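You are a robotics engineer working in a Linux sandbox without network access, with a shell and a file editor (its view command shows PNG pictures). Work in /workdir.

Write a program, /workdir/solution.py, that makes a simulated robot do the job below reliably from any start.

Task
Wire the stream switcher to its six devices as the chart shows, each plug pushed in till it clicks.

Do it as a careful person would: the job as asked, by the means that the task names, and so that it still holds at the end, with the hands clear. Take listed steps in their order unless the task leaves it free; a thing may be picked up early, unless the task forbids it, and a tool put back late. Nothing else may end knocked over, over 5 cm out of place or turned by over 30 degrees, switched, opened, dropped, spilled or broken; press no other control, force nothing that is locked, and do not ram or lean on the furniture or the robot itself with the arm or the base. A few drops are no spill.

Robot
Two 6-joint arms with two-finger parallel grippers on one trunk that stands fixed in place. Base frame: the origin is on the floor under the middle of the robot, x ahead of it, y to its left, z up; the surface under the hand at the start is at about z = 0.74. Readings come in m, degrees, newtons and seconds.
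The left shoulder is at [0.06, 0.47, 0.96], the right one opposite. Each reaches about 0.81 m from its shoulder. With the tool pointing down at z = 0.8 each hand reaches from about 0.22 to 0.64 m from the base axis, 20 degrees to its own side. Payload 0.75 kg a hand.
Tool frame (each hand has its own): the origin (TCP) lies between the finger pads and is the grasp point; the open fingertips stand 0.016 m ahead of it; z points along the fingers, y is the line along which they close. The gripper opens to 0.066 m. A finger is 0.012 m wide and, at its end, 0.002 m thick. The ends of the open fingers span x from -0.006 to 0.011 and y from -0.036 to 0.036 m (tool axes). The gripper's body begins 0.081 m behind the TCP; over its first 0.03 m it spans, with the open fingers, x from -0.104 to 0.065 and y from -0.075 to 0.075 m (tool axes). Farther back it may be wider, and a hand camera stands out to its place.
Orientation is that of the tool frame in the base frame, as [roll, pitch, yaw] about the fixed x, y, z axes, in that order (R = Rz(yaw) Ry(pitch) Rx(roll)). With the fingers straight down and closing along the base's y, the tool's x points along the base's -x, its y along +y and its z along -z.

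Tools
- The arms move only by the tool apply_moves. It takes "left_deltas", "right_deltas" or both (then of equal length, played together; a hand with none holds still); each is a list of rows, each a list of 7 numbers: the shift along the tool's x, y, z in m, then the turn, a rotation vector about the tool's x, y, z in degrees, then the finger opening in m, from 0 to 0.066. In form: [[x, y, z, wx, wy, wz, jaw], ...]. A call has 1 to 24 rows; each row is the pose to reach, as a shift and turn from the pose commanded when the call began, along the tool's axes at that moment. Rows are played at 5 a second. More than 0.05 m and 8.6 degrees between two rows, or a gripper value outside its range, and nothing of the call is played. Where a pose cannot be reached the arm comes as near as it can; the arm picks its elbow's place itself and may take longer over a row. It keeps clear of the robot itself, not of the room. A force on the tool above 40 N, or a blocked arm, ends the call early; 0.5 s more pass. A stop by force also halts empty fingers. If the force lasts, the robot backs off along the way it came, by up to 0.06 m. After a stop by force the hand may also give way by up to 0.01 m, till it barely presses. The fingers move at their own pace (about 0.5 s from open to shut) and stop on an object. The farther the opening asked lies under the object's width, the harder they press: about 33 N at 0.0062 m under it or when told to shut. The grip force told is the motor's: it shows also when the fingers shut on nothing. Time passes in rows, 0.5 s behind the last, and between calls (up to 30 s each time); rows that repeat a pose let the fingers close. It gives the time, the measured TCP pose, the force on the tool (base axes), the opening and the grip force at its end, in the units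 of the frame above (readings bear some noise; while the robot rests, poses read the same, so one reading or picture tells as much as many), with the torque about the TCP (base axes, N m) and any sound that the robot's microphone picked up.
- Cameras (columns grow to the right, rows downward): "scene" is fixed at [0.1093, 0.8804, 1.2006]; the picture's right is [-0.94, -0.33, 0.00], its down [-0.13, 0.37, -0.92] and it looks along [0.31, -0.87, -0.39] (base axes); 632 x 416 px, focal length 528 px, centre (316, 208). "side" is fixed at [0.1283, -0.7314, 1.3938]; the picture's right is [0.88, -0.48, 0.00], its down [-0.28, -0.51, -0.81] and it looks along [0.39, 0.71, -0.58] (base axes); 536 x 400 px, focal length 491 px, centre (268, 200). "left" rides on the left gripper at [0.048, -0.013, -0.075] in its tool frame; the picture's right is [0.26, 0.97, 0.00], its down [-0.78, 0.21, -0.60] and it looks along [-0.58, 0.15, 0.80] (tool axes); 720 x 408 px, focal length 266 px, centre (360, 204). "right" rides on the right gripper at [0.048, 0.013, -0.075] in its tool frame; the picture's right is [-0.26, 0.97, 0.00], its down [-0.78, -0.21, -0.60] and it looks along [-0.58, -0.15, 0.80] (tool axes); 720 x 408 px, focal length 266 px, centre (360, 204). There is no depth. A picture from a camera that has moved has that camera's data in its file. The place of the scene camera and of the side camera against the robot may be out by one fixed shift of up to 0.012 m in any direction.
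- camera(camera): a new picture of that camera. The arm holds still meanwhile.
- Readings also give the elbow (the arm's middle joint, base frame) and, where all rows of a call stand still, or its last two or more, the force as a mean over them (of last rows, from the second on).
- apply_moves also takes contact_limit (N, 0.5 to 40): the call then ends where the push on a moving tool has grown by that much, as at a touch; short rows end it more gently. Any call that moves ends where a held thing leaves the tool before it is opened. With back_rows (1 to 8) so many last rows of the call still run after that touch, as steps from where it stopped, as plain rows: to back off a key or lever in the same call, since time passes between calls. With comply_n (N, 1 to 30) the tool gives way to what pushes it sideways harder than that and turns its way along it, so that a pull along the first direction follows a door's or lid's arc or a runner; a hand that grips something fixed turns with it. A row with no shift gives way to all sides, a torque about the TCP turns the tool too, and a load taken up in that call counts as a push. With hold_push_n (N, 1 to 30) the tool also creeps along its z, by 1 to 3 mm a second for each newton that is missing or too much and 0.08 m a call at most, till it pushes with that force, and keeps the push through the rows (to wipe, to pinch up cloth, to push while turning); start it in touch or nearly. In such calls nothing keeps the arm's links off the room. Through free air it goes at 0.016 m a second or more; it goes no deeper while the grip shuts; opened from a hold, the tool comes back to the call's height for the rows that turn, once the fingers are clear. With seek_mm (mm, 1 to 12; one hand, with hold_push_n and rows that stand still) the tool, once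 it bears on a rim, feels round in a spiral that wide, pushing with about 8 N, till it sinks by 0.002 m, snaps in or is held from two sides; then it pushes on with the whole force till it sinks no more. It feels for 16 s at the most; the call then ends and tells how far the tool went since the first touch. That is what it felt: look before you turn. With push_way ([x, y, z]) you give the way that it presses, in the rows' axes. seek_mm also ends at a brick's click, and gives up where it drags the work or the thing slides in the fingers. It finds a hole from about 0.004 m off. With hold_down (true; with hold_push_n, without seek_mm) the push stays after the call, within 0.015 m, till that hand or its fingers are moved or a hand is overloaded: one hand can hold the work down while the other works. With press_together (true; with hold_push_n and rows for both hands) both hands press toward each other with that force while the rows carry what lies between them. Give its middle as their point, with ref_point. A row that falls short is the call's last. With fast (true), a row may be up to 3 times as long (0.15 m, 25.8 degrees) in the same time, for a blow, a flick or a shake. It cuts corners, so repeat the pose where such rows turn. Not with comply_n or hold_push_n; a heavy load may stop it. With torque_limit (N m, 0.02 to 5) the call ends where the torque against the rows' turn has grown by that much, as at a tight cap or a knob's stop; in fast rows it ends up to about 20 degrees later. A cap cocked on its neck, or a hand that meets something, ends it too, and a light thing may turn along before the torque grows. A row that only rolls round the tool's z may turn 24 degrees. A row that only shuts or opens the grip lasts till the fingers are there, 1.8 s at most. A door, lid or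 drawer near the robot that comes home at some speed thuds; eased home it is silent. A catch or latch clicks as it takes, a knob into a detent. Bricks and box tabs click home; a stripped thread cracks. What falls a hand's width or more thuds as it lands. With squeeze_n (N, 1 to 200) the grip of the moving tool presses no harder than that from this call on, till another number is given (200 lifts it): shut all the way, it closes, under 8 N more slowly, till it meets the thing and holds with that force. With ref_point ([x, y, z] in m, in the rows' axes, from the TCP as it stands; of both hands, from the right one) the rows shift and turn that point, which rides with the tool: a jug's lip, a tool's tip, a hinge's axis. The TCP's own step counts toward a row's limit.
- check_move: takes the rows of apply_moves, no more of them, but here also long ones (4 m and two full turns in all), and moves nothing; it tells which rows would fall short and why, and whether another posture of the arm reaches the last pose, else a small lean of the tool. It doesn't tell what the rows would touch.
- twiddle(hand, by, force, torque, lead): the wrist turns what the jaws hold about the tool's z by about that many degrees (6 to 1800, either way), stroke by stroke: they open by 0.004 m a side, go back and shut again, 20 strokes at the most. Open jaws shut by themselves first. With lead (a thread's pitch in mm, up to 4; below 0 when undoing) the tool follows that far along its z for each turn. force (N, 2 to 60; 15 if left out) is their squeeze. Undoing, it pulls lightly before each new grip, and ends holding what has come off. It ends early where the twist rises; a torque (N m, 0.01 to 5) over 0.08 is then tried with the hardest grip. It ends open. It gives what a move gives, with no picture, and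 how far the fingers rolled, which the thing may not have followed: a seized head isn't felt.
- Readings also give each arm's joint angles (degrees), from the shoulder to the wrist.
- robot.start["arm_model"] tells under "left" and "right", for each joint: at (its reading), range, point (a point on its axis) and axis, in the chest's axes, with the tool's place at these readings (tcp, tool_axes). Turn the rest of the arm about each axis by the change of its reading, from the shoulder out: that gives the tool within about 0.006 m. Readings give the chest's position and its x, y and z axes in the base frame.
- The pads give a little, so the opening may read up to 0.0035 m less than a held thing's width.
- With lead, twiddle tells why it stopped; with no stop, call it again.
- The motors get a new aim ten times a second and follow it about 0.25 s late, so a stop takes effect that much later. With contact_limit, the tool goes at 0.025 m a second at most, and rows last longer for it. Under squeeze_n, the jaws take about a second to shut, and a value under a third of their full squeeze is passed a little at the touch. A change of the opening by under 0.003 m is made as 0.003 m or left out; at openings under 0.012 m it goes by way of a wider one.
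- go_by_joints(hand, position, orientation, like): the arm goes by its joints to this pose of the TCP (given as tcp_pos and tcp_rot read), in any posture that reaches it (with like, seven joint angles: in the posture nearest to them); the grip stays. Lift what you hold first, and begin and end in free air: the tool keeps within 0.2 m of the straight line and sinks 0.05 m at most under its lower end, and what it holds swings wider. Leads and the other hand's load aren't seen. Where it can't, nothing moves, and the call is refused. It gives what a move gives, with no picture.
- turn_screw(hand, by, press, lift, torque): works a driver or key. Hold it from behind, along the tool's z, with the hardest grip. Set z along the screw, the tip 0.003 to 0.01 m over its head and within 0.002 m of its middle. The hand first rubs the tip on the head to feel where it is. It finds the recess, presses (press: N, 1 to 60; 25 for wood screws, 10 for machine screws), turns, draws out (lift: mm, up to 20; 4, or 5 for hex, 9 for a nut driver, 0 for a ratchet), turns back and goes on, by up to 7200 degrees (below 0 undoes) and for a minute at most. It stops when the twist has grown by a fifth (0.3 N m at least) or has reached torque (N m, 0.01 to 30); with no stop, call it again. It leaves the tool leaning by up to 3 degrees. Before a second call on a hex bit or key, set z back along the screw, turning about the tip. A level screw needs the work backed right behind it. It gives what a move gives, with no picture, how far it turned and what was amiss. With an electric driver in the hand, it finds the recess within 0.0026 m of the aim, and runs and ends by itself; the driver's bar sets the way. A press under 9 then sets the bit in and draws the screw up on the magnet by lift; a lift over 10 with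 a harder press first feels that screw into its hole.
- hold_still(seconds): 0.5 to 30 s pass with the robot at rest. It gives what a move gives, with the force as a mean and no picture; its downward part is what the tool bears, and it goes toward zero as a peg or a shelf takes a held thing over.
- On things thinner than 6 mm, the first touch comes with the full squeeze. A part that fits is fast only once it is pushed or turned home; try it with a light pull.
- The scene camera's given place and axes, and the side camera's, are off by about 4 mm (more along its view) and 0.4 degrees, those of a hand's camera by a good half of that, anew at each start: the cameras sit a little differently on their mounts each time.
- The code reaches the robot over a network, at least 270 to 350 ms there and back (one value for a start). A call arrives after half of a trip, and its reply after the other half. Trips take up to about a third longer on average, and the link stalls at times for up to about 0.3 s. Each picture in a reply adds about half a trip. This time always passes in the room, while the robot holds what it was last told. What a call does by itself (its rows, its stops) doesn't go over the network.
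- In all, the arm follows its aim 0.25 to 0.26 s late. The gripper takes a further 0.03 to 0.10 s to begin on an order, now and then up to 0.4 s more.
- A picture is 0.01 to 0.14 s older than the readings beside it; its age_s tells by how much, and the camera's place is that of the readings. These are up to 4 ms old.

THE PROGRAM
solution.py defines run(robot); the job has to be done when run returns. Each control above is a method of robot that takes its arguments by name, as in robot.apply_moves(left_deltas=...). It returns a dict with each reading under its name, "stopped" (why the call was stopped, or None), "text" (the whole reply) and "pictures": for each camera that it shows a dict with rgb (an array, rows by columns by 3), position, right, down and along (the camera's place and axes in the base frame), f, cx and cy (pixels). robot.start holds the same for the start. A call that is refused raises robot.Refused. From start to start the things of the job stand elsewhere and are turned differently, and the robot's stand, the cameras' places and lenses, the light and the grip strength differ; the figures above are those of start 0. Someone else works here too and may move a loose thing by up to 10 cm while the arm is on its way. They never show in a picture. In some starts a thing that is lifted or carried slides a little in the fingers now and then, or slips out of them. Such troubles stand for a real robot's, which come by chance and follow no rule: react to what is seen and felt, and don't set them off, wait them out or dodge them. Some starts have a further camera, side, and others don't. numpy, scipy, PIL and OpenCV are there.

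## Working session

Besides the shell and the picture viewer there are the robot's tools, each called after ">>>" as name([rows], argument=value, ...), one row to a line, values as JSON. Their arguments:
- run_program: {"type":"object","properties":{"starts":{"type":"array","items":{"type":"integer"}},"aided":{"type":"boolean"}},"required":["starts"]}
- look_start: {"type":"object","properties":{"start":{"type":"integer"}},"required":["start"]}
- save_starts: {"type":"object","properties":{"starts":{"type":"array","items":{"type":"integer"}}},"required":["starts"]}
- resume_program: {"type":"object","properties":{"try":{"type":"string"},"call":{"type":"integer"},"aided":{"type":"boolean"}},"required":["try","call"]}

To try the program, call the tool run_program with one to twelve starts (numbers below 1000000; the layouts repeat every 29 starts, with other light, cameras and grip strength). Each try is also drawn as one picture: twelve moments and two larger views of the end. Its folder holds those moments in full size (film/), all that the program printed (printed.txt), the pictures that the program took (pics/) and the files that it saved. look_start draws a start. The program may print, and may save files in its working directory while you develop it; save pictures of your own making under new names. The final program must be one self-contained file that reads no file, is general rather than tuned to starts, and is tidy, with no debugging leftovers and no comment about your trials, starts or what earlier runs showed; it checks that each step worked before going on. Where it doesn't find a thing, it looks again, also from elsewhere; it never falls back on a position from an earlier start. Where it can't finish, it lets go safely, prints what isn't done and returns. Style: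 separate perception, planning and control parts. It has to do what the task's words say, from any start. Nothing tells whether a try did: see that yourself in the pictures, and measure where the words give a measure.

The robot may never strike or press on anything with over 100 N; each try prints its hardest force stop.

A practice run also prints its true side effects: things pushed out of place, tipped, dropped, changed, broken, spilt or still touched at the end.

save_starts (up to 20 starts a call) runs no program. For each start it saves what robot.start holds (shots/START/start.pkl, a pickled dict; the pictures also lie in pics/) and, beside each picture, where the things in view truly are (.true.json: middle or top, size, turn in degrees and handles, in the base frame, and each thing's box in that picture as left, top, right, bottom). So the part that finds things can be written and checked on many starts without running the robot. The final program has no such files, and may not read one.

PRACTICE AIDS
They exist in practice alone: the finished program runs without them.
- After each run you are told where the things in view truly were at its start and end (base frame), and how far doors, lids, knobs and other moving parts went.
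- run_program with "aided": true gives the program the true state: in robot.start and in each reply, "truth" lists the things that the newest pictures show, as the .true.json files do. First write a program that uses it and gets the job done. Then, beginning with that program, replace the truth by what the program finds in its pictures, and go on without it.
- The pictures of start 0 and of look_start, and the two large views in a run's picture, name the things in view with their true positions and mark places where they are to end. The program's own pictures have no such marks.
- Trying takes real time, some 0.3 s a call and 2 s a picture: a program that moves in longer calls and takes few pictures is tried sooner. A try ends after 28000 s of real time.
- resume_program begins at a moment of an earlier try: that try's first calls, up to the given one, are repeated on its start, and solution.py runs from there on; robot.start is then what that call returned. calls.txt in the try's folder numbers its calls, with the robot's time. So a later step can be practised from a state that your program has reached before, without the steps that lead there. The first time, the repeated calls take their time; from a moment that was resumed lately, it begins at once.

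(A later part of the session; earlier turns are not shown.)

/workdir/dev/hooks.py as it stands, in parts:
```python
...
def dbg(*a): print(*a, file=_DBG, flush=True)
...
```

```bash
cd /workdir; grep '^?? ' runs/024_start68/dbg.txt | grep 'cam r'; echo; grep -h '^?? ' runs/024_start*/dbg.txt | grep 'cam r' | cut -c1-90; echo; sed -n '/#612 /,/#656 /p' runs/024_start68/dbg.txt | cut -c1-170; tail -3 runs/024_start68/calls.txt | cut -c1-300; sed -n '588,592p' runs/024_start68/calls.txt | cut -c1-300
```

```text
??  #616 cam r [ 0.1 -0.  -0.2][-0.   0.9  1.2] s0.96 seen1.00 
??  #653 cam r [-0.1 -0.3 -0. ][-0.9  0.4  0.6] s0.95 seen1.00 
??  #952 cam r [-0.  -0.3 -0.2][-1.1  0.9  1.2] s0.96 seen1.00 

??  #883 cam r [-0.1  0.1 -0. ][0.2 0.2 1.4] s1.00 seen1.00 
??  #985 cam r [-0.  -0.  -0.1][-0.3  0.3  1.3] s1.00 seen1.00 
??  #899 cam r [-1.   0.2  0.1][ 0.1 -0.1  2. ] s1.00 seen1.00 
??  #761 cam r [-0.6 -0.2  0. ][0.  0.1 1. ] s1.00 seen1.00 
??  #1017 cam r [-0.5 -0.1 -0. ][-0.1  0.2  1.2] s1.00 seen1.00 
??  #931 cam r [-1.1 -0.3  0.1][ 0.3 -0.1  1.4] s1.00 seen1.00 
??  #790 cam r [-0.6 -0.1  0.1][0.3 0.  1.8] s1.00 seen1.00 
??  #820 cam r [-1.  -0.2 -0. ][-0.1  0.2  4.7] s1.00 seen1.00 
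??  #858 cam r [-0.9  0.3  0.1][ 0.2 -0.  -0.2] s1.00 seen1.00 
??  #616 cam r [ 0.1 -0.  -0.2][-0.   0.9  1.2] s0.96 seen1.00 
??  #653 cam r [-0.1 -0.3 -0. ][-0.9  0.4  0.6] s0.95 seen1.00 
??  #952 cam r [-0.  -0.3 -0.2][-1.1  0.9  1.2] s0.96 seen1.00 
??  #775 cam r [-1.1 -0.4 -0. ][0.3 0.2 2.8] s0.96 seen1.00 
??  #730 cam r [-1.1 -0.   0.1][0.3 0.2 1.1] s1.00 seen1.00 
??  #834 cam r [-0. -0. -0.][-0.1  0.2  1.1] s1.00 seen1.00 
??  #963 cam r [-0.3 -0.1  0. ][0.1 0.1 1.8] s1.00 seen1.00 

  #612 t968 la [526.9 338.1 806.7] F[8.0, -2.0, -5.0] w30.8  
  #613 t970 la [490.6 333.  890.9] F[7.6, -2.3, -2.3] w65.8  
  #614 t972 lg [420.9 335.2 900.1] F[-4.1, 1.0, -1.4] w65.8  
  #615 t973 la [475.7 335.4 854.4] F[0.8, 0.8, 4.2] w65.8  
  look 616 {'swi': 1.0, 'cam': 1.0, 'mic': 1.0}  
??  #616 cam r [ 0.1 -0.  -0.2][-0.   0.9  1.2] s0.96 seen1.00 
== #616 camera r(553,334,2) z763 s0.96 l lean22 back18 gap5 pull0 
  #617 t976 la [519.3 332.6 833. ] F[-7.0, 2.1, 2.3] w33.8  
  look 618 {'swi': 0.88, 'rou': 1.0, 'cam': 1.0, 'mic': 1.0}  
    sight [552.6 334.2 763.1][-1.   1.5  0.9] s0.96 seen1.00 b0.53 from [553.2 334.2 762.8][0.  0.9 1.8]
  #619 t978 la [528.  331.3 795.9] F[-5.7, 3.1, 3.1] w29.8  
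  look 620 {'cam': 0.98, 'mic': 0.98}  
    sight [551.7 334.  764. ][-0.4  3.3  0.8] s0.99 seen1.00 b0.52 from [552.6 334.2 763.1][-1.   1.5  0.9]
  #621 t980 la [527.4 333.6 791.6] F[0.4, -0.7, 3.6] w29.8  
  #622 t981 la [536.2 335.8 777.8] F[-5.8, 2.3, 2.9] w29.8  
  #623 t982 la [534.9 333.5 777.2] F[7.2, -2.8, -4.1] w29.8  
  #624 t983 la [534.5 333.2 777.2] F[8.1, -2.6, -0.1] w18.8  
  look 625 {'cam': 0.96, 'mic': 0.95}  
    grasped [-10.3  -0.2  17.1][180.  -25.1 179.3] s1.00 b0.12 sd0.4 from [-10.9   0.   18.4][180.  -25.4 179.7]
  #626 t985 lh [534.2 333.5 777.1] F[8.0, -2.7, -1.1] w18.8  
  look 627 {'cam': 1.0} [553.2 334.4   0.7] held [-10.3  -0.2  17.1][180.  -25.1 179.3] s1.00 b0.11 eng
  #628 t988 la [535.  333.9 775.7] F[-8.4, 1.4, 10.4] w18.8  
    push ff0 [ 7.2 -0.3  1.2][0.4 0.9 0.3] u[1.2 0.4]
  #629 t989 la [534.9 333.9 775.7] F[-12.0, 2.1, 9.5] w18.8  
    push ff0 [ 7.1 -0.3  1.2][0.4 0.9 0.3] u[1.2 0.4]
  #630 t991 la [535.  334.  775.7] F[-11.2, 1.4, 9.3] w18.8  
    push ff2 [ 7.2 -0.2  1.1][0.3 0.9 0.4] u[1.3 0.5]
  #631 t992 la [535.  334.  775.7] F[-12.2, 1.1, 9.9] w18.8  
    push ff4 [ 7.2 -0.1  1.3][0.4 0.7 0.4] u[1.3 0.6]
  #632 t994 la [535.  334.3 775.5] F[-16.0, 1.5, 8.8] w18.8  
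    push ff6 [7.3 0.1 1.1][0.2 0.7 0.4] u[1.4 0.8]
  #633 t995 la [535.  334.3 775.6] F[-17.9, 1.3, 9.1] w18.8  
    push ff8 [7.4 0.1 1.2][0.3 0.6 0.4] u[1.4 0.9]
  #634 t997 la [535.2 334.5 775.4] F[-16.6, 0.1, 9.1] w18.8  
    push ff10 [7.6 0.3 1.2][0.3 0.3 0.5] u[1.7 1.1]
  #635 t998 la [535.5 334.7 775.4] F[-19.2, 0.7, 9.7] w18.8  
    push ff12 [7.8 0.5 1.1][-0.   0.4  0.5] u[1.9 1.3]
  #636 t1000 la [535.8 334.9 775.4] F[-22.5, 0.1, 8.8] w18.8  
    push ff14 [8.1 0.6 1.1][-0.1  0.3  0.4] u[2.2 1.3]
  #637 t1001 la [535.8 334.8 775.8] F[-26.0, 1.7, 9.0] w18.8  
    push ff16 [8.2 0.6 1.7][-0.1  0.1  0.6] u[2.3 1.4]
  #638 t1006 la [541.2 334.8 775.6] F[-21.4, 3.5, -2.6] w18.8  
    push ff18 [13.9  0.1  1.9][-1.1 -1.  -0.1] u[8.  0.8] rock
  #639 t1007 lh [541.3 334.9 775.6] F[-21.7, 3.5, -2.2] w18.8  
  look 640 {'cam': 0.98} [553.5 335.4   0.6] held [-5.2 -0.  14.7][179.9 -25.2 179.4] s0.90 b0.40 slid eng
  #641 t1010 la [542.1 335.1 774.5] F[-32.4, 4.3, 3.1] w18.8  
    push ff18 [ 8.6 -0.3  0.5][-0.7 -0.2  0.3] u[0.5 0.5]
  #642 t1014 la [543.1 335.3 774.5] F[-33.5, 5.0, 0.0] w18.8  
    push ff20 [ 9.6 -0.2  0.5][-1.  -0.4  0.4] u[1.6 0.6] rock
  #643 t1016 la [543.3 335.2 774.4] F[-36.8, 4.9, 0.2] w18.8  
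    push ff20 [ 9.8 -0.2  0.3][-1.  -0.2  0.5] u[1.7 0.6]
  #644 t1021 la [543.3 335.2 774.4] F[-33.7, 4.6, 1.9] w18.8  
    push ff20 [ 9.8 -0.2  0.4][-0.9 -0.3  0.4] u[1.7 0.5] rock
  #645 t1023 la [543.2 334.2 774.7] F[2.1, -1.3, 2.6] w18.8 STOP 10 (left hand): the force on the tool passed its limit at 46 N (the readings are from after the stop); th
!! #645 stopped in row 10 (left hand): the force on the tool passed its limit at 46 N (the reading
  #646 t1025 lh [543.1 334.1 774.7] F[3.2, -2.7, 1.2] w18.8  
  look 647 {'cam': 0.98} [553.3 334.8   0.7] held [-3.4  0.2 13.9][179.8 -25.3 179.6] s0.89 b0.55 slid eng
  #648 t1027 la [542.9 333.4 775.6] F[1.3, -1.7, -0.4] w30.8  
  #649 t1028 la [526.  338.8 805.5] F[7.3, -2.6, -4.9] w30.8  
  #650 t1030 la [488.9 335.3 891.5] F[6.3, -2.1, -2.4] w65.8  
  #651 t1032 lg [420.8 335.9 902.5] F[-6.2, 2.5, -1.2] w65.8  
  #652 t1033 la [475.5 334.5 855.1] F[1.4, -0.2, 2.7] w65.8  
  look 653 {'swi': 0.99, 'cam': 1.0, 'mic': 0.95}  
??  #653 cam r [-0.1 -0.3 -0. ][-0.9  0.4  0.6] s0.95 seen1.00 
  map r(472,-61,11) b(443,-284,29) b(475,-345,28) g(505,-192,8) g(497,-113,3) | red bg
  #654 t1036 lg [301.  331.6 974.5] F[4.2, -2.6, 0.4] w65.8  
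  #655 t1038 rg [403.6 -68.9 899.8] F[-8.4, -9.7, -0.3] w65.8  
  look 656 {'swi': 0.96, 'mon': 0.98}  
  map b(442,-282,31)* b(473,-342,36)* g(497,-113,2)* g(505,-192,8) | red bg
  #657 t1040 rg [404.1 -68.7 899.8] F[-7.8, -9.6, -0.2] w65.8  
  look 658 {'swi': 0.95, 'mon': 1.0}  
  #659 t1043 rg [421.3 -64.5 899.8] F[-10.1, -10.1, -0.9] w65.8  
  look 660 {'swi': 0.95, 'mon': 1.0}  
!! #660 search red True
== #660 switcher r(464,-15,-72) z747 s0.92 l lean31 back18 gap7 pull0 
  #661 t1047 rg [ 298.9 -328.3  975.2] F[5.1, 4.2, 1.1] w65.8  
  #662 t1050 lg [407.5   5.  898.7] F[-9.3, 11.6, -0.6] w65.8  
  #663 t1053 la [452.   27.4 810.9] F[2.8, -3.2, 1.5] w33.8  
  look 664 {'swi': 1.0, 'mon': 1.0, 'spe': 1.0, 'pow': 0.6}  
    sight [464.  -14.4 744.4][  1.8  13.1 -69.8] s0.97 seen1.00 b0.32 from [463.7 -15.2 745.8][ -0.    4.3 -72.4]
  #665 t1056 la [454.1   5.1 783.3] F[-7.8, 9.9, 2.0] w33.8  
  look 666 {'swi': 1.0, 'mon': 1.0, 'spe': 0.96, 'pow': 0.76}  
    sight [464.1 -14.6 744.4][  2.   13.6 -69.6] s0.98 seen1.00 b0.35 from [464.  -14.4 744.4][  1.8  13.1 -69.8]
  #667 t1059 la [456.7   5.6 778.8] F[-9.1, 9.3, 2.9] w33.8  
  #668 t1060 la [459.    0.4 763.4] F[-9.6, 9.9, 2.7] w33.8  
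  #669 t1061 la [459.9  -1.6 763.7] F[-1.0, 2.7, 2.0] w18.8  
  look 670 {'swi': 1.0, 'mon': 1.0, 'spe': 1.0, 'pow': 1.0}  
    grasped [-7.9  0.7 21.8][-178.   -29.5  177.7] s0.94 b0.08 sd0.3 from [-6.6 -1.3 22.7][ 179.6  -31.7 -179.7]
  #671 t1064 la [460.1  -2.1 787. ] F[0.5, -1.3, -4.9] w18.8  
  look 672 {'swi': 1.0, 'mon': 1.0, 'spe': 1.0}  held [-7.9  0.7 21.9][-178.1  -29.7  177.9] s0.94 b-0.07
  #673 t1068 la [494.7 120.3 802.2] F[2.0, -2.8, -3.4] w18.8  
  look 674 {'swi': 1.0, 'cam': 1.0, 'mic': 1.0}  held [-8.   0.7 21.8][-178.3  -29.8  178.1] s0.91 b0.65
  #675 t1070 la [494.7 132.  794.8] F[7.7, -7.2, -5.2] w18.8  
  look 676 {'swi': 1.0} [546.3  57.7   0.7] held [-8.   0.7 21.7][-178.3  -29.4  178. ] s0.93 b0.63
  #677 t1073 la [515.8 118.8 779.5] F[-8.0, 6.7, 2.1] w18.8  
  look 678 {'swi': 0.99} [546.4  57.6   0.7] held [-8.   0.3 21.7][-178.3  -29.1  178.4] s0.96 b0.55
  #679 t1076 la [515.3 121.1 778.2] F[-8.0, 5.9, 3.1] w18.8  
   lined h0.0 [-3.7  0.4  0.2][-0.  -0.2 -0.1]
  #680 t1078 la [518.8 118.8 777.1] F[-9.8, 7.5, 3.1] w18.8  
    push ff0 [-0.3 -1.9 -1. ][-0.1  0.1 -0.3] u[ 3.4 -2.4]
  look 681 {'swi': 1.0} [546.6  57.6   0.8] held [-7.9  0.7 21.8][-178.   -29.5  177.7] s0.93 b0.57 eng
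  #682 t1080 la [518.8 119.  777. ] F[-2.8, 1.2, 3.0] w18.8  
    push ff0 [-0.4 -1.3 -1.2][0.2 0.4 0. ] u[0.  0.2]
  #683 t1082 la [518.9 119.  776.9] F[-4.4, 0.1, 2.1] w18.8  
    push ff2 [-0.3 -1.4 -1.3][ 0.3  0.4 -0.2] u[0.2 0.1]
  #684 t1088 la [520.3 121.8 777.7] F[-11.0, 6.2, 0.5] w18.8  
    rub [ 1.2  1.4 -0.4][ 0.1  0.2 -0.2] u[1.6 2.9]
  look 685 {'swi': 1.0} [546.6  57.5   0.7] held [-7.9  0.7 21.8][-178.   -29.5  177.8] s0.90 b0.80 eng
  #686 t1094 la [521.4 121.3 777.3] F[-13.1, 8.0, 2.7] w18.8  
    rub [ 2.1  1.1 -0.9][0.2 0.4 0.2] u[ 1.1 -0.4]
  #687 t1095 lh [521.4 121.3 777.3] F[-12.0, 6.7, 3.3] w18.8  
  look 688 {'swi': 0.99} [546.8  57.6   0.7] held [-7.9  0.7 21.8][-178.   -29.5  177.8] s0.91 b0.75 eng
  #689 t1098 la [521.5 121.4 777.4] F[-14.6, 9.0, 3.5] w18.8  
    push ff4 [ 2.1  1.  -0.9][ 0.3  0.4 -0. ] u[ 0.1 -0. ]
  #690 t1099 la [522.4 121.5 777.4] F[-9.1, 0.8, 1.7] w18.8  
    push ff6 [ 3.   1.1 -0.9][0.2 0.4 0. ] u[1.  0.1]
  #691 t1100 la [522.5 121.6 777.3] F[-16.0, 7.2, 4.2] w18.8  
    push ff6 [ 3.   1.1 -0.9][ 0.2  0.4 -0.2] u[1.1 0.1]
  #692 t1102 lh [522.6 121.6 777.3] F[-15.9, 6.1, 4.1] w18.8  
  look 693 {'swi': 1.0} [546.9  57.6   0.7] held [-7.9  0.7 21.8][-178.   -29.5  177.8] s0.84 b0.84 eng
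   entered True [ 3.   1.1 -0.8][ 0.1  0.5 -0.1] u[0. 0.]
  #694 t1105 la [522.6 121.  777.3] F[-12.5, 10.0, 6.7] w18.8  
    push ff0 [ 3.1  0.7 -0.9][0.3 0.3 0.2] u[ 0.1 -0.4]
  #695 t1106 la [522.6 121.2 777.3] F[-10.0, 5.4, 5.8] w18.8  
    push ff2 [ 3.1  0.7 -0.9][ 0.5  0.4 -0.2] u[ 0.1 -0.3]
  #696 t1108 la [522.7 121.4 777.4] F[-15.4, 7.8, 5.7] w18.8  
    push ff4 [ 3.2  0.9 -0.9][ 0.4  0.5 -0.2] u[ 0.2 -0.2]
  #697 t1110 la [522.8 121.4 777.4] F[-13.3, 3.0, 4.9] w18.8  
    push ff6 [ 3.3  1.1 -0.9][0.2 0.5 0.2] u[ 0.3 -0. ]
  #698 t1112 la [522.9 121.5 777.3] F[-11.1, 0.0, 6.5] w18.8  
    push ff8 [ 3.4  1.2 -0.9][-0.   0.4  0.4] u[0.4 0.1]
  #699 t1113 la [523.  121.7 777.3] F[-18.2, 5.0, 6.2] w18.8  
    push ff10 [ 3.5  1.3 -0.9][0.2 0.4 0.2] u[0.5 0.3]
  #700 t1115 la [523.4 121.9 777.4] F[-21.8, 5.9, 4.3] w18.8  
    push ff12 [ 3.9  1.5 -0.9][0.2 0.4 0. ] u[0.9 0.4]
  #701 t1116 la [524.7 122.1 777.6] F[-18.7, 3.5, 2.9] w18.8  
    push ff14 [ 5.3  1.7 -0.6][-0.1  0.2  0.2] u[2.3 0.6]
  #702 t1118 la [525.6 122.2 777.6] F[-24.1, 8.2, 3.2] w18.8  
    push ff14 [ 6.2  1.7 -0.5][-0.1  0.1  0.1] u[3.1 0.7]
  #703 t1120 la [526.1 122.3 777.7] F[-23.9, 8.0, 3.7] w18.8  
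    push ff14 [ 6.6  1.8 -0.5][-0.   0.1 -0. ] u[3.6 0.7]
  #704 t1121 la [527.5 122.7 777.6] F[-26.9, 9.2, 3.4] w18.8  ['heard: snap']
    push ff16 [ 8.   2.2 -0.6][-0.2  0.2  0.2] u[5.  1.1]
  #705 t1123 la [527.5 121.5 777.7] F[-3.8, 0.5, 1.6] w18.8  
  #706 t1124 la [528.8 122.3 778.8] F[-4.9, 3.2, 0.1] w30.8  
  #707 t1126 la [512.9 126.8 807.3] F[6.3, -5.1, -3.4] w30.8  
  #708 t1128 la [473.8 123.1 892.2] F[7.2, -7.0, -2.0] w65.8  
  map b(442,-281,34) b(473,-342,34) g(497,-113,3) g(505,-192,8) | blue g
  #709 t1129 lg [300.1 328.9 974.5] F[5.1, -4.0, 0.8] w65.8  
  #710 t1131 rg [ 423.5 -199.9  901.6] F[-7.1, -6.9, -0.7] w65.8  
  look 711 {'mon': 0.94, 'spe': 0.96}  
  map b(443,-284,28)* b(475,-345,28)* g(503,-193,7)* g(497,-113,3) | blue g
== #711 spot b(443,-284,28) z745 s0.98 r lean16 back18 gap7 pull0 b(444,-84,0)
  #712 t1135 ra [ 414.6 -297.8  814. ] F[6.7, 4.6, -4.6] w25.8  
  look 713 {'mon': 0.94, 'spe': 1.0}  
    sight [ 443.3 -284.7  745.7][ 0.5  0.6 27.3] s0.98 seen1.00 b0.04 from [ 443.1 -283.6  745.7][ 3.6 -1.8 28.2]
  #714 t1137 ra [ 423.  -294.3  779.8] F[-6.3, -2.3, 2.9] w25.8  
  look 715 {'mon': 0.9, 'spe': 1.0}  
    sight [ 443.1 -284.6  745.4][ 0.9  1.1 27.4] s1.00 seen1.00 b-0.10 from [ 443.3 -284.7  745.7][ 0.5  0.6 27.3]
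  #716 t1139 ra [ 427.7 -293.1  761.9] F[-12.5, -7.1, 17.2] w25.8  
  #717 t1140 ra [ 427.9 -292.9  761.8] F[-12.5, -7.6, 18.8] w25.6  
  #718 t1142 ra [ 427.9 -292.8  761.7] F[-16.6, -7.6, 25.0] w25.6  
  #719 t1143 ra [ 427.9 -293.1  761.7] F[-5.0, -6.5, 24.9] w25.6  
  #720 t1144 ra [ 424.5 -285.9  761.7] F[-6.4, -1.6, 22.5] w10.8  
  look 721 {'swi': 1.0, 'mon': 0.85, 'spe': 1.0}  
    grasped [-12.8  -2.7  20. ][179.8 -16.4 178.7] s0.91 b-0.07 sd0.6 from [-11.6  -7.2  20.5][-179.4  -17.5 -179.1]
  #722 t1147 ra [ 425.8 -285.1  786.6] F[-0.3, -0.6, -5.9] w10.8  
  look 723 {'swi': 1.0, 'mon': 0.8, 'spe': 1.0}  held [-12.9  -2.7  19.8][179.7 -16.1 178.4] s0.95 b-0.47
  #724 t1151 ra [426.5 -81.2 811.7] F[-6.4, -7.4, 1.2] w10.8  
  look 725 {'swi': 1.0, 'mon': 1.0}  held [-12.9  -2.8  19.9][179.6 -16.2 178.7] s0.97 b-0.44
  #726 t1153 ra [427.8 -79.5 775.1] F[-0.9, -3.2, 2.5] w10.8  
  #727 t1155 ra [425.9 -80.7 762.8] F[1.2, 0.8, 2.7] w10.8  
  #728 t1156 ra [426.3 -81.2 762.4] F[-2.5, -2.0, 4.6] w23.6  
  #729 t1158 ra [417.7 -89.5 786.6] F[6.8, 8.3, -5.1] w23.8  
  #730 t1159 ra [417.8 -89.8 885.3] F[-0.2, -0.2, -5.5] w66.0  
  map b(475,-345,28) b(444,-84,0) g(503,-193,7) g(497,-113,3) | blue g
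  #731 t1161 rg [372.6 -86.2 901.3] F[-7.8, -8.3, -0.5] w66.0  
  look 732 {'swi': 0.93, 'mon': 0.97}  
  map b(445,-83,17)* b(462,-338,-44)* g(497,-114,2)* g(502,-192,7)* | blue g
== #732 speaker b(462,-338,-44) z747 s1.00 r lean31 back18 gap7 pull0 
  #733 t1165 ra [ 431.8 -307.7  812.8] F[1.0, 1.2, 2.8] w25.8  
  look 734 {'spe': 0.95}  
    sight [ 462.  -340.9  745.6][ -0.1   0.7 -43.3] s0.98 seen1.00 b-0.37 from [ 462.  -338.   746.8][ -0.1   0.  -44.4]
  #735 t1168 ra [ 439.3 -320.6  776.5] F[1.7, 1.7, 3.1] w25.8  
  look 736 {'spe': 0.73}  
    sight [ 461.4 -341.8  745.4][ -0.2   0.9 -43.5] s0.90 seen1.00 b-0.44 from [ 462.  -340.9  745.6][ -0.1   0.7 -43.3]
  #737 t1170 ra [ 446.3 -325.8  762.3] F[-10.5, -4.1, 11.0] w25.2  
  #738 t1171 ra [ 447.3 -325.6  762.1] F[-3.7, 3.7, 13.4] w25.2  
  #739 t1172 ra [ 447.3 -325.8  762.1] F[-3.2, 1.1, 14.6] w25.8  
  #740 t1173 ra [ 447.1 -325.8  762. ] F[-3.2, 0.9, 17.0] w25.6  
  #741 t1174 ra [ 449.  -323.3  762.1] F[-1.1, 3.3, 12.3] w10.8  
  look 742 {'spe': 1.0}  
    grasped [-10.9  -2.7  25. ][-180.   -30.9  179. ] s0.84 b-0.55 sd0.6 from [-10.3  -6.4  25.5][ 178.9  -31.9 -179.6]
  #743 t1178 ra [ 449.2 -323.8  786.1] F[3.8, 3.3, -5.8] w10.8  
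  look 744 {'spe': 1.0, 'pow': 0.71}  held [-11.   -2.7  24.9][-179.9  -30.8  178.6] s0.82 b-0.99
  #745 t1181 ra [ 500.6 -267.4  811.7] F[-6.5, -2.8, 2.2] w10.8  
  look 746 {'mon': 0.98, 'spe': 1.0, 'pow': 0.88}  held [-10.8  -3.   24.9][-180.   -30.8  178.8] s0.90 b0.05
  #747 t1184 ra [ 503.8 -278.4  797.7] F[0.8, 1.3, 3.0] w10.8  
  look 748 {'spe': 1.0} [ 564.6 -270.6    0.1] held [-10.8  -3.   24.9][-179.9  -30.8  178.8] s0.94 b-0.07
  #749 t1187 ra [ 525.9 -266.1  779.2] F[-7.4, -3.7, 3.4] w10.8  
  look 750 {'spe': 1.0} [ 564.9 -270.6    0. ] held [-10.8  -3.1  24.9][179.9 -30.6 179. ] s0.90 b0.06
  #751 t1190 ra [ 526.3 -267.9  779.6] F[-7.1, -1.9, 3.2] w10.8  
   lined h0.0 [-2.6 -0.6  0.6][ 0.1  0.1 -0.1]
  #752 t1192 ra [ 530.3 -267.2  779.3] F[-10.2, -3.8, 4.7] w10.8  
< truncated lines 226-308 >
...[0.1 0.2]
  #807 t1278 ra [513.1  -1.2 781.2] F[-2.5, 3.8, 1.4] w10.8  
    push ff4 [5.7 0.1 2. ][0.4 0.2 0. ] u[2.7 0. ]
  #808 t1279 ra [513.1  -1.2 781.4] F[-19.8, -17.6, 4.0] w10.8  
    push ff4 [5.7 0.1 2. ][0.2 0.4 0.2] u[2.7 0. ]
  #809 t1281 ra [513.2  -1.2 781.3] F[-22.5, -18.0, 4.5] w10.8  
    push ff6 [5.7 0.2 1.9][0.1 0.6 0.2] u[2.7 0.1]
  #810 t1283 ra [513.4  -1.1 781.2] F[-26.2, -18.9, 5.5] w10.8  
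    push ff8 [6.  0.2 1.8][0.1 0.5 0.2] u[3.  0.1]
  #811 t1284 ra [515.6  -1.  779.8] F[-21.4, -11.2, 3.2] w10.8  
    push ff10 [8.2 0.5 0.6][0.3 0.2 0.4] u[5.2 0.4]
  #812 t1286 ra [515.7  -1.  780. ] F[-28.4, -19.5, 3.2] w10.8  
    push ff10 [8.3 0.4 0.6][0.2 0.5 0.4] u[5.3 0.3]
  #813 t1287 ra [515.7  -1.  779.9] F[-27.0, -17.7, 4.6] w10.8  
    push ff10 [8.3 0.4 0.5][0.2 0.5 0.3] u[5.3 0.3]
  #814 t1289 ra [515.8  -1.  779.9] F[-24.7, -12.2, 3.8] w10.8  
    push ff12 [8.3 0.4 0.5][0.3 0.5 0.2] u[5.4 0.3]
  #815 t1291 ra [516.4  -0.9 779.7] F[-15.9, 1.4, 2.7] w10.8  
    push ff14 [8.9 0.5 0.3][0.4 0.5 0.3] u[6.  0.4]
  #816 t1292 ra [516.5  -0.8 779.6] F[5.7, 8.0, 1.3] w10.8 STOP 4 (right hand): the force on the tool passed its limit at 40 N (the readings are from after the stop); the
!! #816 stopped in row 4 (right hand): the force on the tool passed its limit at 40 N (the reading
  #817 t1294 ra [516.5  -0.9 779.6] F[0.5, 3.9, 2.0] w10.8  
  #818 t1295 rh [516.3  -1.  779.8] F[-9.1, -10.5, 0.2] w10.8  
  look 819 {'swi': 0.97} [547.3  58.7   0.6] held [-16.8  -2.9  27.8][-178.8  -29.1  178.6] s0.88 b-0.01 slid eng
  #820 t1297 ra [516.5  -1.1 780.1] F[-15.0, -15.9, 5.5] w10.8  
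    push ff0 [10.6  0.   0.5][-0.2  0.7  0.2] u[ 0.1 -0. ]
  #821 t1299 ra [516.7  -1.  778.2] F[4.9, 11.8, 4.2] w10.8  
    push ff2 [10.8  0.2 -1.1][-0.3  0.4  0.4] u[0.4 0.2]
  #822 t1301 ra [516.8  -1.  778.2] F[3.2, 11.4, 4.3] w10.8  
    push ff4 [10.9  0.1 -1.1][-0.2  0.4  0.3] u[0.4 0.1]
  #823 t1302 ra [516.7  -1.1 778.2] F[-9.9, -3.8, 3.9] w10.8  
    push ff6 [10.9  0.1 -1. ][-0.2  0.3  0.4] u[0.4 0.1]
  #824 t1304 ra [516.7  -1.2 778.2] F[-11.1, -0.7, 3.6] w10.8  
    push ff8 [10.8 -0.  -1.1][-0.2  0.4  0.4] u[ 0.4 -0. ]
  #825 t1306 ra [516.8  -1.2 778.2] F[-26.1, -17.2, 3.6] w10.8  
    push ff10 [10.9  0.  -1.2][0.1 0.5 0.3] u[ 0.5 -0. ]
  #826 t1307 ra [520.3  -1.2 778.4] F[-11.0, 3.1, 1.0] w10.8  ['heard: snap']
    push ff12 [14.5  0.  -0.9][0.6 0.3 0.2] u[ 4.1 -0. ]
  #827 t1309 ra [520.   -1.1 778.5] F[-13.7, -15.2, 0.6] w10.8  
  #828 t1310 ra [520.   -1.3 778.6] F[-13.2, -16.6, 1.2] w10.8  
  #829 t1312 ra [520.3  -0.8 778.6] F[2.7, 5.1, 0.4] w23.8  
  #830 t1314 ra [507.6  -7.9 803.7] F[12.3, 15.7, -4.2] w23.8  
  #831 t1316 ra [468.4  -8.  892.2] F[3.4, 3.2, -3.1] w65.6  
  map g(503,-194,6) g(497,-114,2) | green 
  #832 t1317 rg [ 426.1 -115.7  890.9] F[9.7, 9.3, -0.8] w65.6  
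  look 833 {'swi': 0.8, 'mon': 0.97}  
  map g(496,-112,4)* g(503,-192,6)* | green 
== #833 switcher g(496,-112,4) z746 s1.00 r lean31 back18 gap7 pull0 
  #834 t1322 ra [ 451.7 -113.8  814.2] F[1.5, 0.5, 3.3] w26.8  
  look 835 {'swi': 1.0, 'mon': 1.0, 'spe': 0.94, 'pow': 0.84}  
    sight [ 496.2 -111.8  746.4][0.1 0.4 4.1] s1.00 seen1.00 b0.04 from [ 496.1 -111.9  746.1][1.2 1.2 4.1]
  #836 t1325 ra [ 467.3 -112.4  778.3] F[-4.1, -4.6, 2.9] w26.8  
  look 837 {'swi': 0.38, 'mon': 1.0, 'spe': 0.44, 'pow': 0.87}  
    sight [ 496.  -111.6  746.4][-0.   0.2  4.5] s0.97 seen1.00 b-0.10 from [ 496.2 -111.8  746.4][0.1 0.4 4.1]
  #838 t1328 ra [ 476.8 -110.8  762.7] F[-5.2, -4.2, 5.9] w26.6  
  #839 t1328 ra [ 477.5 -110.6  762.4] F[2.1, 3.2, 5.4] w26.8  
  #840 t1330 ra [ 477.4 -110.9  762.5] F[2.8, 4.0, 4.7] w27.2  
  #841 t1331 ra [ 477.  -111.3  762.6] F[5.8, 4.2, 5.6] w27.2  
  #842 t1332 ra [ 476.6 -111.9  762.6] F[3.4, 4.0, 6.1] w27.2  
  #843 t1333 ra [ 474.4 -110.3  762.5] F[4.0, 3.7, 7.5] w12.0  
  look 844 {'swi': 1.0, 'mon': 1.0, 'pow': 0.98}  
    grasped [-9.3 -3.5 24.2][ 177.8  -31.6 -178.9] s0.67 b-0.23 sd0.6 from [-10.   -2.9  24.9][ 179.7  -31.4 -179.3]
  #845 t1336 ra [ 473.8 -111.   783.5] F[6.0, 5.7, -6.6] w12.0  
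  look 846 {'swi': 1.0, 'mon': 0.95, 'spe': 1.0, 'pow': 0.95}  held [-9.6 -3.5 24. ][ 177.9  -31.3 -179.1] s0.81 b-0.24
  #847 t1339 ra [491.5 -42.3 812. ] F[-6.4, -9.4, 1.9] w12.0  
  look 848 {'swi': 1.0, 'mon': 0.98, 'spe': 1.0}  held [-9.5 -3.6 24.1][ 178.   -31.4 -179.1] s0.77 b-0.02
  #849 t1341 ra [492.9 -55.4 795.1] F[9.6, 9.9, -4.7] w11.8  
  look 850 {'swi': 0.95} [546.5  58.6   0.6] held [-9.4 -3.3 24.1][ 178.2  -31.6 -179.5] s0.80 b-0.13
  #851 t1344 ra [513.5 -42.8 780.1] F[-9.8, -9.7, 2.8] w11.8  
  look 852 {'swi': 1.0} [546.9  58.6   0.7] held [-9.5 -3.4 24.1][ 178.   -31.4 -179.3] s0.82 b-0.07
  #853 t1347 ra [514.9 -44.1 779. ] F[-8.9, -10.7, 3.0] w11.8  
   lined h0.0 [-3.   0.   0.3][0.3 0.  0. ]
  #854 t1349 ra [515.9 -43.7 779.5] F[-15.9, -13.9, 7.2] w11.8  
    push ff0 [-2.1  0.2  0.6][-0.1  0.4 -0.3] u[0.9 0.2]
  #855 t1351 ra [516.  -43.6 779.5] F[-6.8, -3.8, 7.1] w11.8  
    push ff0 [-2.   0.2  0.6][-0.1  0.4 -0.3] u[1.  0.2]
  #856 t1352 ra [516.  -43.6 779.5] F[-16.6, -12.3, 7.0] w11.8  
    push ff2 [-2.   0.3  0.6][-0.2  0.4 -0.1] u[1.  0.2]
  look 857 {'swi': 0.99} [547.   58.6   0.7] held [-9.5 -3.4 24.1][ 178.1  -31.4 -179.3] s0.84 b0.02
  #858 t1359 ra [518.8 -44.3 780. ] F[-14.6, -9.3, 1.7] w11.8  
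    rub [ 0.8 -0.2  1.3][ 0.1 -0.1  0.1] u[ 2.8 -0.4]
  look 859 {'swi': 1.0} [547.2  58.6   0.6] held [-9.3 -3.5 24.2][ 177.8  -31.6 -178.9] s0.84 b0.14 eng
  #860 t1365 ra [520.9 -44.3 779.8] F[-10.8, -7.1, 5.2] w11.8  
    rub [ 2.7 -0.5  0.8][ 0.2  0.2 -0.4] u[ 2.  -0.1]
  #861 t1367 rh [521.  -44.3 779.8] F[-12.2, -6.6, 4.8] w11.8  
  look 862 {'swi': 0.99} [547.2  58.6   0.7] held [-9.3 -3.5 24.2][ 177.8  -31.6 -178.9] s0.75 b0.21 eng
  #863 t1369 ra [521.1 -44.3 780. ] F[-19.4, -14.5, 6.3] w11.8  
    push ff4 [ 2.7 -0.4  1. ][-0.   0.2 -0.2] u[0. 0.]
  #864 t1370 ra [521.2 -44.3 780. ] F[-13.5, -6.2, 5.4] w11.8  
    push ff6 [ 2.9 -0.5  1.1][-0.2  0.2 -0.1] u[0.1 0. ]
  #865 t1372 ra [521.8 -44.1 779.8] F[-18.6, -9.1, 5.7] w11.8  
    push ff8 [ 3.4 -0.2  0.8][-0.1  0.3  0.1] u[0.7 0.3]
  #866 t1374 rh [522.  -44.1 779.9] F[-18.5, -8.2, 6.2] w11.8  
  look 867 {'swi': 0.98} [547.4  58.5   0.6] held [-9.3 -3.5 24.2][ 177.9  -31.6 -178.9] s0.75 b0.20 eng
   entered True [ 3.5 -0.1  0.8][-0.1  0.3 -0. ] u[0. 0.]
  #868 t1376 ra [521.8 -44.2 779.8] F[-13.2, -11.9, 6.6] w11.8  
    push ff0 [ 3.3 -0.2  0.8][-0.2  0.3 -0.1] u[ 0.  -0.1]
  #869 t1378 ra [521.9 -44.2 779.8] F[-13.6, -10.1, 4.6] w11.8  
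    push ff2 [ 3.4 -0.2  0.8][-0.2  0.3 -0.1] u[ 0.1 -0.1]
  #870 t1380 ra [521.9 -44.1 779.8] F[-17.8, -12.5, 5.9] w11.8  
    push ff4 [ 3.4 -0.1  0.8][-0.2  0.4 -0.1] u[0.1 0. ]
  #871 t1382 ra [522.1 -44.1 779.8] F[-10.0, -2.0, 5.8] w11.8  
    push ff6 [ 3.6 -0.1  0.8][-0.1  0.4 -0.1] u[0.3 0. ]
  #872 t1383 ra [525.2 -44.4 780.1] F[-8.8, -0.1, 0.3] w11.8  ['heard: snap']
    push ff8 [ 6.7 -0.3  1.1][ 0.4  0.2 -0.1] u[ 3.4 -0.1]
  #873 t1384 ra [525.3 -44.3 780.1] F[-0.8, 0.4, -1.1] w11.8  
  #874 t1386 ra [525.9 -44.8 780.3] F[-0.2, 0.3, -1.1] w23.8  
  #875 t1388 ra [510.7 -50.5 808.8] F[10.5, 10.0, -4.4] w23.8  
  #876 t1389 ra [473.8 -49.9 892.3] F[8.9, 10.0, -1.6] w66.0  
  map g(503,-192,6) | green 
  #877 t1391 rg [ 423.3 -193.9  894.6] F[9.2, 5.7, -1.6] w66.0  
  look 878 {'mon': 0.92, 'spe': 0.97}  
  map g(505,-197,-9)* | green 
== #878 power g(505,-197,-9) z747 s1.00 r lean22 back18 gap7 pull0 
  #879 t1394 ra [ 468.9 -191.4  816. ] F[1.1, -0.1, 3.8] w27.0  
  look 880 {'swi': 0.98, 'mon': 0.93, 'spe': 1.0}  
    sight [ 505.2 -196.8  746.3][ 0.7  0.6 -8.4] s0.99 seen1.00 b0.03 from [ 505.1 -196.9  746.6][-1.8  0.3 -8.6]
  #881 t1396 ra [ 479.5 -192.8  779.9] F[-6.7, -4.2, 3.5] w27.0  
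  look 882 {'swi': 0.97, 'mon': 0.93, 'spe': 1.0}  
    sight [ 505.3 -197.   746. ][ 0.6  1.  -8.6] s0.92 seen1.00 b-0.10 from [ 505.2 -196.8  746.3][ 0.7  0.6 -8.4]
  #883 t1398 ra [ 481.9 -192.3  774.7] F[-6.4, -4.5, 2.8] w27.0  
  #884 t1400 ra [ 487.4 -192.7  762.8] F[-8.8, -5.6, 4.3] w26.8  
  #885 t1401 ra [ 488.  -192.3  762.7] F[-9.6, -4.4, 10.3] w26.8  
  #886 t1402 ra [ 488.1 -192.2  762.7] F[-2.3, 1.1, 13.9] w26.4  
  #887 t1403 ra [ 488.1 -192.2  762.7] F[-1.0, 1.9, 13.0] w26.6  
  #888 t1404 ra [ 488.1 -192.5  762.6] F[0.1, 1.3, 14.9] w26.8  
  #889 t1405 ra [ 488.  -192.2  762.6] F[0.0, 2.2, 15.8] w12.0  
  look 890 {'swi': 0.94, 'mon': 0.95}  
    grasped [-10.5  -3.7  21.7][ 178.3  -22.7 -178.7] s0.77 b-0.53 sd0.6 from [-10.   -2.2  22. ][180.  -23.5 179.8]
  #891 t1408 ra [ 486.9 -193.3  786. ] F[1.8, 1.3, -5.5] w12.0  
  look 892 {'swi': 0.92, 'mon': 0.79}  held [-10.6  -3.7  21.6][ 178.2  -22.4 -178.9] s0.80 b-0.38
  #893 t1413 ra [ 508.9 -357.6  810.1] F[8.9, 3.8, -5.1] w12.0  
  look 894 {'mon': 0.98, 'spe': 0.9, 'pow': 0.9}  held [-10.6  -3.6  21.7][ 178.3  -22.7 -178.9] s0.75 b-0.23
  #895 t1415 ra [ 507.8 -369.3  796.8] F[1.2, 1.6, 2.1] w12.0  
  look 896 {'pow': 1.0} [ 560.2 -360.7    0.4] held [-10.6  -3.7  21.6][ 178.2  -22.4 -178.9] s0.75 b-0.30
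  #897 t1418 ra [ 530.4 -355.8  779.5] F[-8.1, -1.1, 2.2] w11.8  
  look 898 {'pow': 0.91} [ 560.3 -360.7    0.4] held [-10.6  -3.7  21.6][ 178.3  -22.5 -179. ] s0.80 b-0.07
  #899 t1421 ra [ 530.4 -359.3  779.8] F[-7.7, -1.6, 2.6] w11.8  
  #900 t1424 ra [ 530.3 -358.4  778.4] F[-8.0, -0.7, 2.2] w11.8  
   lined h0.0 [-2.3 -0.7 -0.6][ 0.1 -0.1 -0.3]
  #901 t1426 ra [ 534.  -358.2  779.1] F[-12.7, -1.2, 6.5] w11.8  
    push ff0 [ 1.2 -0.6 -0.1][ 0.   0.2 -0.4] u[3.6 0.1]
  look 902 {'pow': 0.92} [ 560.9 -360.6   -0.5] held [-10.5  -3.7  21.7][ 178.3  -22.7 -178.8] s0.66 b0.01 eng
  #903 t1428 ra [ 534.9 -358.3  779.5] F[-13.1, -2.7, 6.7] w11.8  
    push ff0 [ 1.5 -0.9  0.2][-0.1  0.3  0.1] u[ 0.8 -0.2]
  #904 t1429 ra [ 535.1 -358.2  779.5] F[-12.7, -3.1, 7.1] w11.8  
    push ff0 [ 1.7 -0.8  0.2][-0.1  0.3  0.1] u[ 1.  -0.1]
  look 905 {'pow': 0.92} [ 561.1 -360.6   -0.4] held [-10.5  -3.7  21.7][ 178.3  -22.7 -178.8] s0.79 b0.08 eng
  #906 t1432 ra [ 535.7 -358.2  779.4] F[-16.1, -2.7, 7.0] w11.8  
    push ff2 [ 2.2 -0.8  0.3][-0.2  0.1  0. ] u[ 0.7 -0. ]
  #907 t1433 ra [ 537.3 -358.   779.3] F[-16.4, -2.5, 6.2] w11.8  
    push ff4 [ 3.9 -0.4  0.3][-0.2 -0.1  0.3] u[2.3 0.4]
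  #908 t1434 rh [ 537.5 -358.   779.3] F[-15.7, -3.5, 5.1] w11.8  
  look 909 {'pow': 0.88} [ 561.5 -360.5   -0.7] held [-10.5  -3.7  21.7][ 178.3  -22.7 -178.8] s0.68 b0.15 eng
   entered True [ 3.7 -0.5  0.3][-0.2 -0.1  0.5] u[0. 0.]
  #910 t1437 ra [ 537.9 -358.   779.4] F[-14.4, -2.1, 7.2] w11.8  
    push ff0 [ 3.9 -0.7  0.2][-0.1  0.3  0.1] u[ 0.2 -0.2]
  #911 t1438 ra [ 538.  -357.9  779.3] F[-14.6, -2.9, 6.9] w11.8  
    push ff2 [ 4.  -0.7  0.1][-0.1  0.4 -0.1] u[ 0.3 -0.1]
  #912 t1440 ra [ 538.3 -357.9  779.3] F[-15.7, -2.1, 6.5] w11.8  
    push ff4 [ 4.3 -0.6  0.1][-0.1  0.3 -0.1] u[ 0.6 -0.1]
  #913 t1441 ra [ 538.6 -358.2  779.3] F[-19.7, -1.8, 4.3] w11.8  
    push ff6 [ 4.6 -0.8  0.1][-0.   0.3  0.2] u[ 0.9 -0.3]
  #914 t1443 ra [ 541.6 -358.3  779.4] F[-15.9, -2.3, 1.1] w11.8  ['heard: snap']
    push ff8 [ 7.8 -0.9  0.6][ 0.1 -0.6  0.2] u[ 4.1 -0.4]
  #915 t1444 ra [ 541.9 -358.3  779.3] F[0.8, 0.8, 0.3] w11.8  
  #916 t1445 ra [ 542.2 -357.4  779.6] F[-1.8, 1.2, -1.6] w23.8  
  #917 t1447 ra [ 530.8 -361.3  813.9] F[7.4, 1.8, -5.1] w23.8  
  #918 t1448 ra [ 494.1 -365.9  891.7] F[7.7, 1.2, -2.2] w66.0  
  #919 t1450 rg [ 420.2 -364.7  898.7] F[-2.9, -1.2, -2.8] w66.0  
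  #920 t1452 ra [ 474.4 -361.1  855. ] F[2.1, -0.4, 3.7] w66.0  
  look 921 {'mon': 1.0, 'spe': 0.71, 'pow': 1.0}  
??  #921 pow g [-1.4 -0.2  0.1][ 0.7  0.2 -0. ] s1.00 seen1.00 
  #922 t1455 rg [ 421.5 -274.6  902.6] F[-7.3, -3.9, -0.2] w66.0  
  #923 t1456 ra [ 472.9 -270.   856.5] F[0.8, -1.2, 2.4] w66.0  
  look 924 {'swi': 1.0, 'mon': 0.92, 'spe': 1.0, 'pow': 0.95}  
??  #924 spe b [-0.3  0.1 -0. ][0.6 0.2 0.2] s1.00 seen1.00 
  #925 t1459 rg [ 422.4 -165.8  901.2] F[-8.2, -6.6, -0.4] w66.0  
  #926 t1460 ra [ 475.4 -161.4  857.2] F[1.1, 0.1, 2.8] w66.0  
  look 927 {'swi': 1.0, 'mon': 0.81, 'spe': 0.95, 'pow': 0.86}  
??  #927 mon w [-0.7  0.3 -0. ][ 0.1  0.4 -1.9] s1.00 seen1.00 
  #928 t1464 rg [424.9 -51.6 898.9] F[-10.7, -10.9, -1.4] w66.0  
  #929 t1466 ra [473.6 -48.2 845.6] F[7.1, 6.4, 0.0] w66.0  
  look 930 {'swi': 0.99, 'mon': 1.0, 'spe': 1.0, 'pow': 0.84}  
??  #930 swi g [-0.8 -0.5  0.1][0.8 0.4 2.2] s0.98 seen1.00 
  #931 t1469 rg [424.5 -17.2 898.6] F[-8.9, -10.4, -0.2] w66.0  
  #932 t1471 ra [472.9  -6.8 838.5] F[12.2, 14.5, -1.9] w66.0  
  look 933 {'swi': 0.99, 'mic': 0.52, 'mon': 1.0, 'spe': 1.0, 'pow': 1.0}  
??  #933 swi b [-0.5 -0.1  0.1][0.4 0.1 1.5] s1.00 seen1.00 
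  #934 t1474 rg [ 299.6 -328.8  974.9] F[5.2, 4.7, 0.9] w66.0  
  #935 t1477 lg [424.5  41.9 899.6] F[-9.7, 13.5, -1.1] w65.8  
  #936 t1478 la [472.8  38.9 840.3] F[8.8, -10.6, -1.8] w65.8  
  look 937 {'swi': 1.0, 'cam': 1.0, 'mic': 1.0, 'mon': 1.0}  
??  #937 swi w [-0.7 -0.5 -0.1][0.3 0.5 3.2] s1.00 seen1.00 
  #938 t1480 lg [424.5  80.3 889.5] F[9.3, -10.5, -1.5] w65.8  
  #939 t1482 la [474.2  81.2 847.2] F[5.2, -6.0, -0.1] w65.8  
  look 940 {'swi': 1.0, 'cam': 1.0, 'mon': 1.0}  
??  #940 swi p [-0.3 -0.4 -0.1][-1.5  0.5  0.5] s0.98 seen1.00 
  #941 t1484 lg [424.4 121.7 891.4] F[8.2, -8.6, -1.5] w65.8  
  #942 t1486 la [473.8 123.1 851.1] F[3.4, -2.3, 1.0] w65.8  
  look 943 {'swi': 1.0, 'rou': 1.0, 'cam': 1.0, 'mic': 1.0}  
??  #943 swi r [-0.7  0.4  0. ][ 0.3  0.4 -0.6] s0.97 seen1.00 
  #944 t1488 lg [420.2 165.8 889.8] F[0.7, -2.1, -2.9] w65.8  
  #945 t1490 la [474.3 161.9 854.4] F[0.3, -0.7, 2.6] w65.8  
  look 946 {'swi': 1.0, 'rou': 1.0, 'cam': 0.96, 'mic': 1.0}  
??  #946 swi y [-0.2  0.3 -0. ][-1.   0.3 -0.2] s0.98 seen1.00 
  #947 t1492 lg [424.5 234.1 896.4] F[7.8, -6.5, -2.2] w65.8  
  #948 t1493 la [476.5 233.5 854.7] F[0.4, 0.2, 3.5] w65.8  
  look 949 {'swi': 1.0, 'rou': 1.0, 'cam': 0.96, 'mic': 1.0}  
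??  #949 mic p [-0.   0.1 -0.1][-1.   0.4  0.4] s1.00 seen1.00 
  #950 t1496 lg [424.5 333.9 898.7] F[8.3, -3.8, -1.7] w65.8  
  #951 t1497 la [476.  332.9 855.8] F[1.5, 0.6, 3.0] w65.8  
  look 952 {'swi': 0.98, 'cam': 1.0, 'mic': 0.96}  
??  #952 cam r [-0.  -0.3 -0.2][-1.1  0.9  1.2] s0.96 seen1.00 
  #953 t1500 lg [419.6 440.4 896.8] F[-0.1, -1.3, -4.5] w65.8  
  #954 t1501 la [474.3 441.5 854.4] F[-0.2, 0.6, 2.6] w65.8  
  look 955 {'rou': 1.0, 'cam': 1.0, 'mic': 1.0}  
??  #955 rou y [-0.5  0.7 -0.1][-0.1  0.6  2.5] s0.98 seen1.00 
  #956 t1504 la [459.3 441.1 884.3] F[7.2, -0.7, -2.5] w65.8  
  #957 t1505 la [446.4 440.7 890.9] F[7.2, -0.2, -2.0] w65.8  
  #958 t1506 lg [298.  332.9 971.3] F[1.9, -0.1, -3.3] w65.8  
  #959 t1508 rg [ 298.5 -331.1  974.2] F[2.2, 2.7, -1.2] w66.0  
real 2125 cpu 111 calls 959
957 1504.7 s apply_moves
958 1506.5 s go_by_joints
959 1507.6 s go_by_joints
588 921.8 s apply_moves
589 926.5 s apply_moves
590 928.0 s hold_still
591 928.3 s camera
592 930.4 s apply_moves
```

```bash
cd /workdir; cat > dev/seg.sh <<'E'
#!/bin/bash
# seg.sh 024_start63 from to [width]
awk -v a=$2 -v b=$3 '{ if (match($0,/^  #[0-9]+/)) n=substr($0,4,RLENGTH-3)+0; if (n>=a && n<=b) print }' /workdir/runs/$1/dbg.txt | cut -c1-${4:-150}
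E
chmod +x dev/seg.sh; dev/seg.sh 024_start63 581 592; echo ...; dev/seg.sh 024_start63 598 608; echo ...; dev/seg.sh 024_start63 649 660
```

```text
  #581 t937 rg [ 422.4 -316.8  903.6] F[-7.4, -2.7, -0.2] w65.9  
  look 582 {'mon': 0.89, 'spe': 0.98, 'pow': 1.0}  
  map b(431,-353,14)* b(448,-420,17)* g(525,-308,30)* g(501,-277,13)* | blue g
== #582 speaker b(448,-420,17) z745 s0.98 r lean16 back18 gap7 pull0 
  #583 t941 ra [ 421.  -428.3  817.8] F[0.9, 0.3, 1.7] w25.9  
  look 584 {'spe': 0.84, 'pow': 1.0}  
    sight [ 449.  -421.3  745.7][ 0.4  0.6 15.8] s1.00 seen1.00 b0.02 from [ 448.  -420.2  745.4][ 1.9 -0.4 16.6]
  #585 t944 ra [ 428.1 -428.2  778.1] F[-5.4, -0.6, 3.7] w25.9  
  look 586 {'spe': 0.85, 'pow': 1.0}  
    sight [ 448.5 -421.3  745.6][ 0.4  0.7 15.9] s0.99 seen1.00 b-0.08 from [ 449.  -421.3  745.7][ 0.4  0.6 15.8]
  #587 t946 ra [ 432.3 -426.2  761.8] F[-10.8, -2.3, 15.1] w25.8  
  #588 t947 ra [ 432.3 -426.5  761.7] F[-13.3, -3.6, 20.1] w26.0  
  #589 t949 ra [ 432.4 -426.5  761.6] F[-16.3, -2.7, 23.7] w25.8  
  #590 t950 ra [ 432.9 -425.3  761.9] F[-0.9, 0.8, 2.9] w11.1 STOP 1 (right hand): the force on the tool passed its limit at 40 N (the readings are fr
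!! #590 stopped in row 1 (right hand): the force on the tool passed its limit at 40 N (the reading
  #591 t951 ra [ 433.7 -426.2  762. ] F[1.4, 0.8, 1.4] w23.9  
  #592 t953 ra [ 424.  -428.8  798. ] F[6.1, 0.6, -5.6] w23.9  
...
  #598 t963 ra [ 414.4 -434.3  818.7] F[3.1, 0.8, 3.3] w26.0  
  look 599 {'spe': 1.0, 'pow': 1.0}  
    sight [ 449.8 -424.3  745.8][ 0.4  0.5 14.7] s0.98 seen1.00 b0.05 from [ 449.2 -424.7  745.6][ 0.7  1.6 14.6]
  #600 t966 ra [ 421.9 -431.8  779. ] F[-6.3, -0.3, 3.0] w26.0  
  look 601 {'spe': 0.89, 'pow': 1.0}  
    sight [ 449.7 -424.3  745.6][ 0.4  0.9 14.6] s1.00 seen1.00 b-0.07 from [ 449.8 -424.3  745.8][ 0.4  0.5 14.7]
  #602 t968 ra [ 427.3 -430.6  762.1] F[-12.1, -2.1, 15.4] w25.8  
  #603 t969 ra [ 427.3 -431.   761.9] F[-15.2, -4.5, 25.4] w26.0  
  #604 t970 ra [ 427.5 -430.7  761.9] F[-16.4, -5.4, 28.3] w25.6  
  #605 t971 ra [ 427.5 -430.8  761.9] F[-17.6, -4.0, 29.7] w25.8  
  #606 t972 ra [ 427.5 -430.8  761.9] F[-17.7, -5.5, 31.5] w25.8  
  #607 t974 ra [ 427.8 -428.1  761.9] F[-8.3, -4.1, 21.1] w21.0 STOP 1 (right hand): the force on the tool passed its limit at 40 N (the readings are 
!! #607 stopped in row 1 (right hand): the force on the tool passed its limit at 40 N (the reading
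  #608 t975 ra [ 427.2 -428.2  762.1] F[-2.4, -0.7, -0.5] w32.3  
...
  #649 t1035 ra [ 415.6 -432.5  817.4] F[1.4, 0.3, 3.8] w25.8  
  look 650 {'spe': 0.95, 'pow': 1.0}  
    sight [ 451.5 -424.   745.8][ 0.2  0.5 13.4] s1.00 seen1.00 b0.01 from [ 450.8 -424.4  745.6][ 1.   1.7 13.1]
  #651 t1038 ra [ 423.6 -432.   778.4] F[-5.9, -0.7, 2.5] w25.8  
  look 652 {'spe': 0.92, 'pow': 1.0}  
    sight [ 451.1 -423.9  745.6][ 0.6  0.9 13.3] s1.00 seen1.00 b-0.04 from [ 451.5 -424.   745.8][ 0.2  0.5 13.4]
  #653 t1040 ra [ 428.3 -430.   761.9] F[-12.9, -2.8, 15.3] w25.3  
  #654 t1041 ra [ 428.4 -430.   761.8] F[-12.8, -2.9, 21.2] w25.3  
  #655 t1042 ra [ 428.7 -430.1  761.7] F[-18.0, -2.7, 26.1] w25.3  
  #656 t1043 ra [ 428.7 -430.4  761.7] F[-8.6, -4.5, 28.9] w25.8  
  #657 t1044 ra [ 427.3 -422.7  761.6] F[-10.7, -0.1, 29.8] w11.1  
  look 658 {'swi': 1.0, 'spe': 1.0, 'pow': 1.0}  
    grasped [-19.5  -2.7  21.7][179.7 -15.3 178.5] s0.84 b0.05 sd0.6 from [-17.8  -7.1  22.3][-179.8  -17.  -179.1]
  #659 t1048 ra [ 428.1 -422.8  787.7] F[-1.3, -0.4, -5.0] w11.1  
  look 660 {'swi': 1.0, 'spe': 1.0, 'pow': 1.0}  held [-19.6  -2.8  21.6][179.7 -15.2 178.5] s0.74 b-0.13
```

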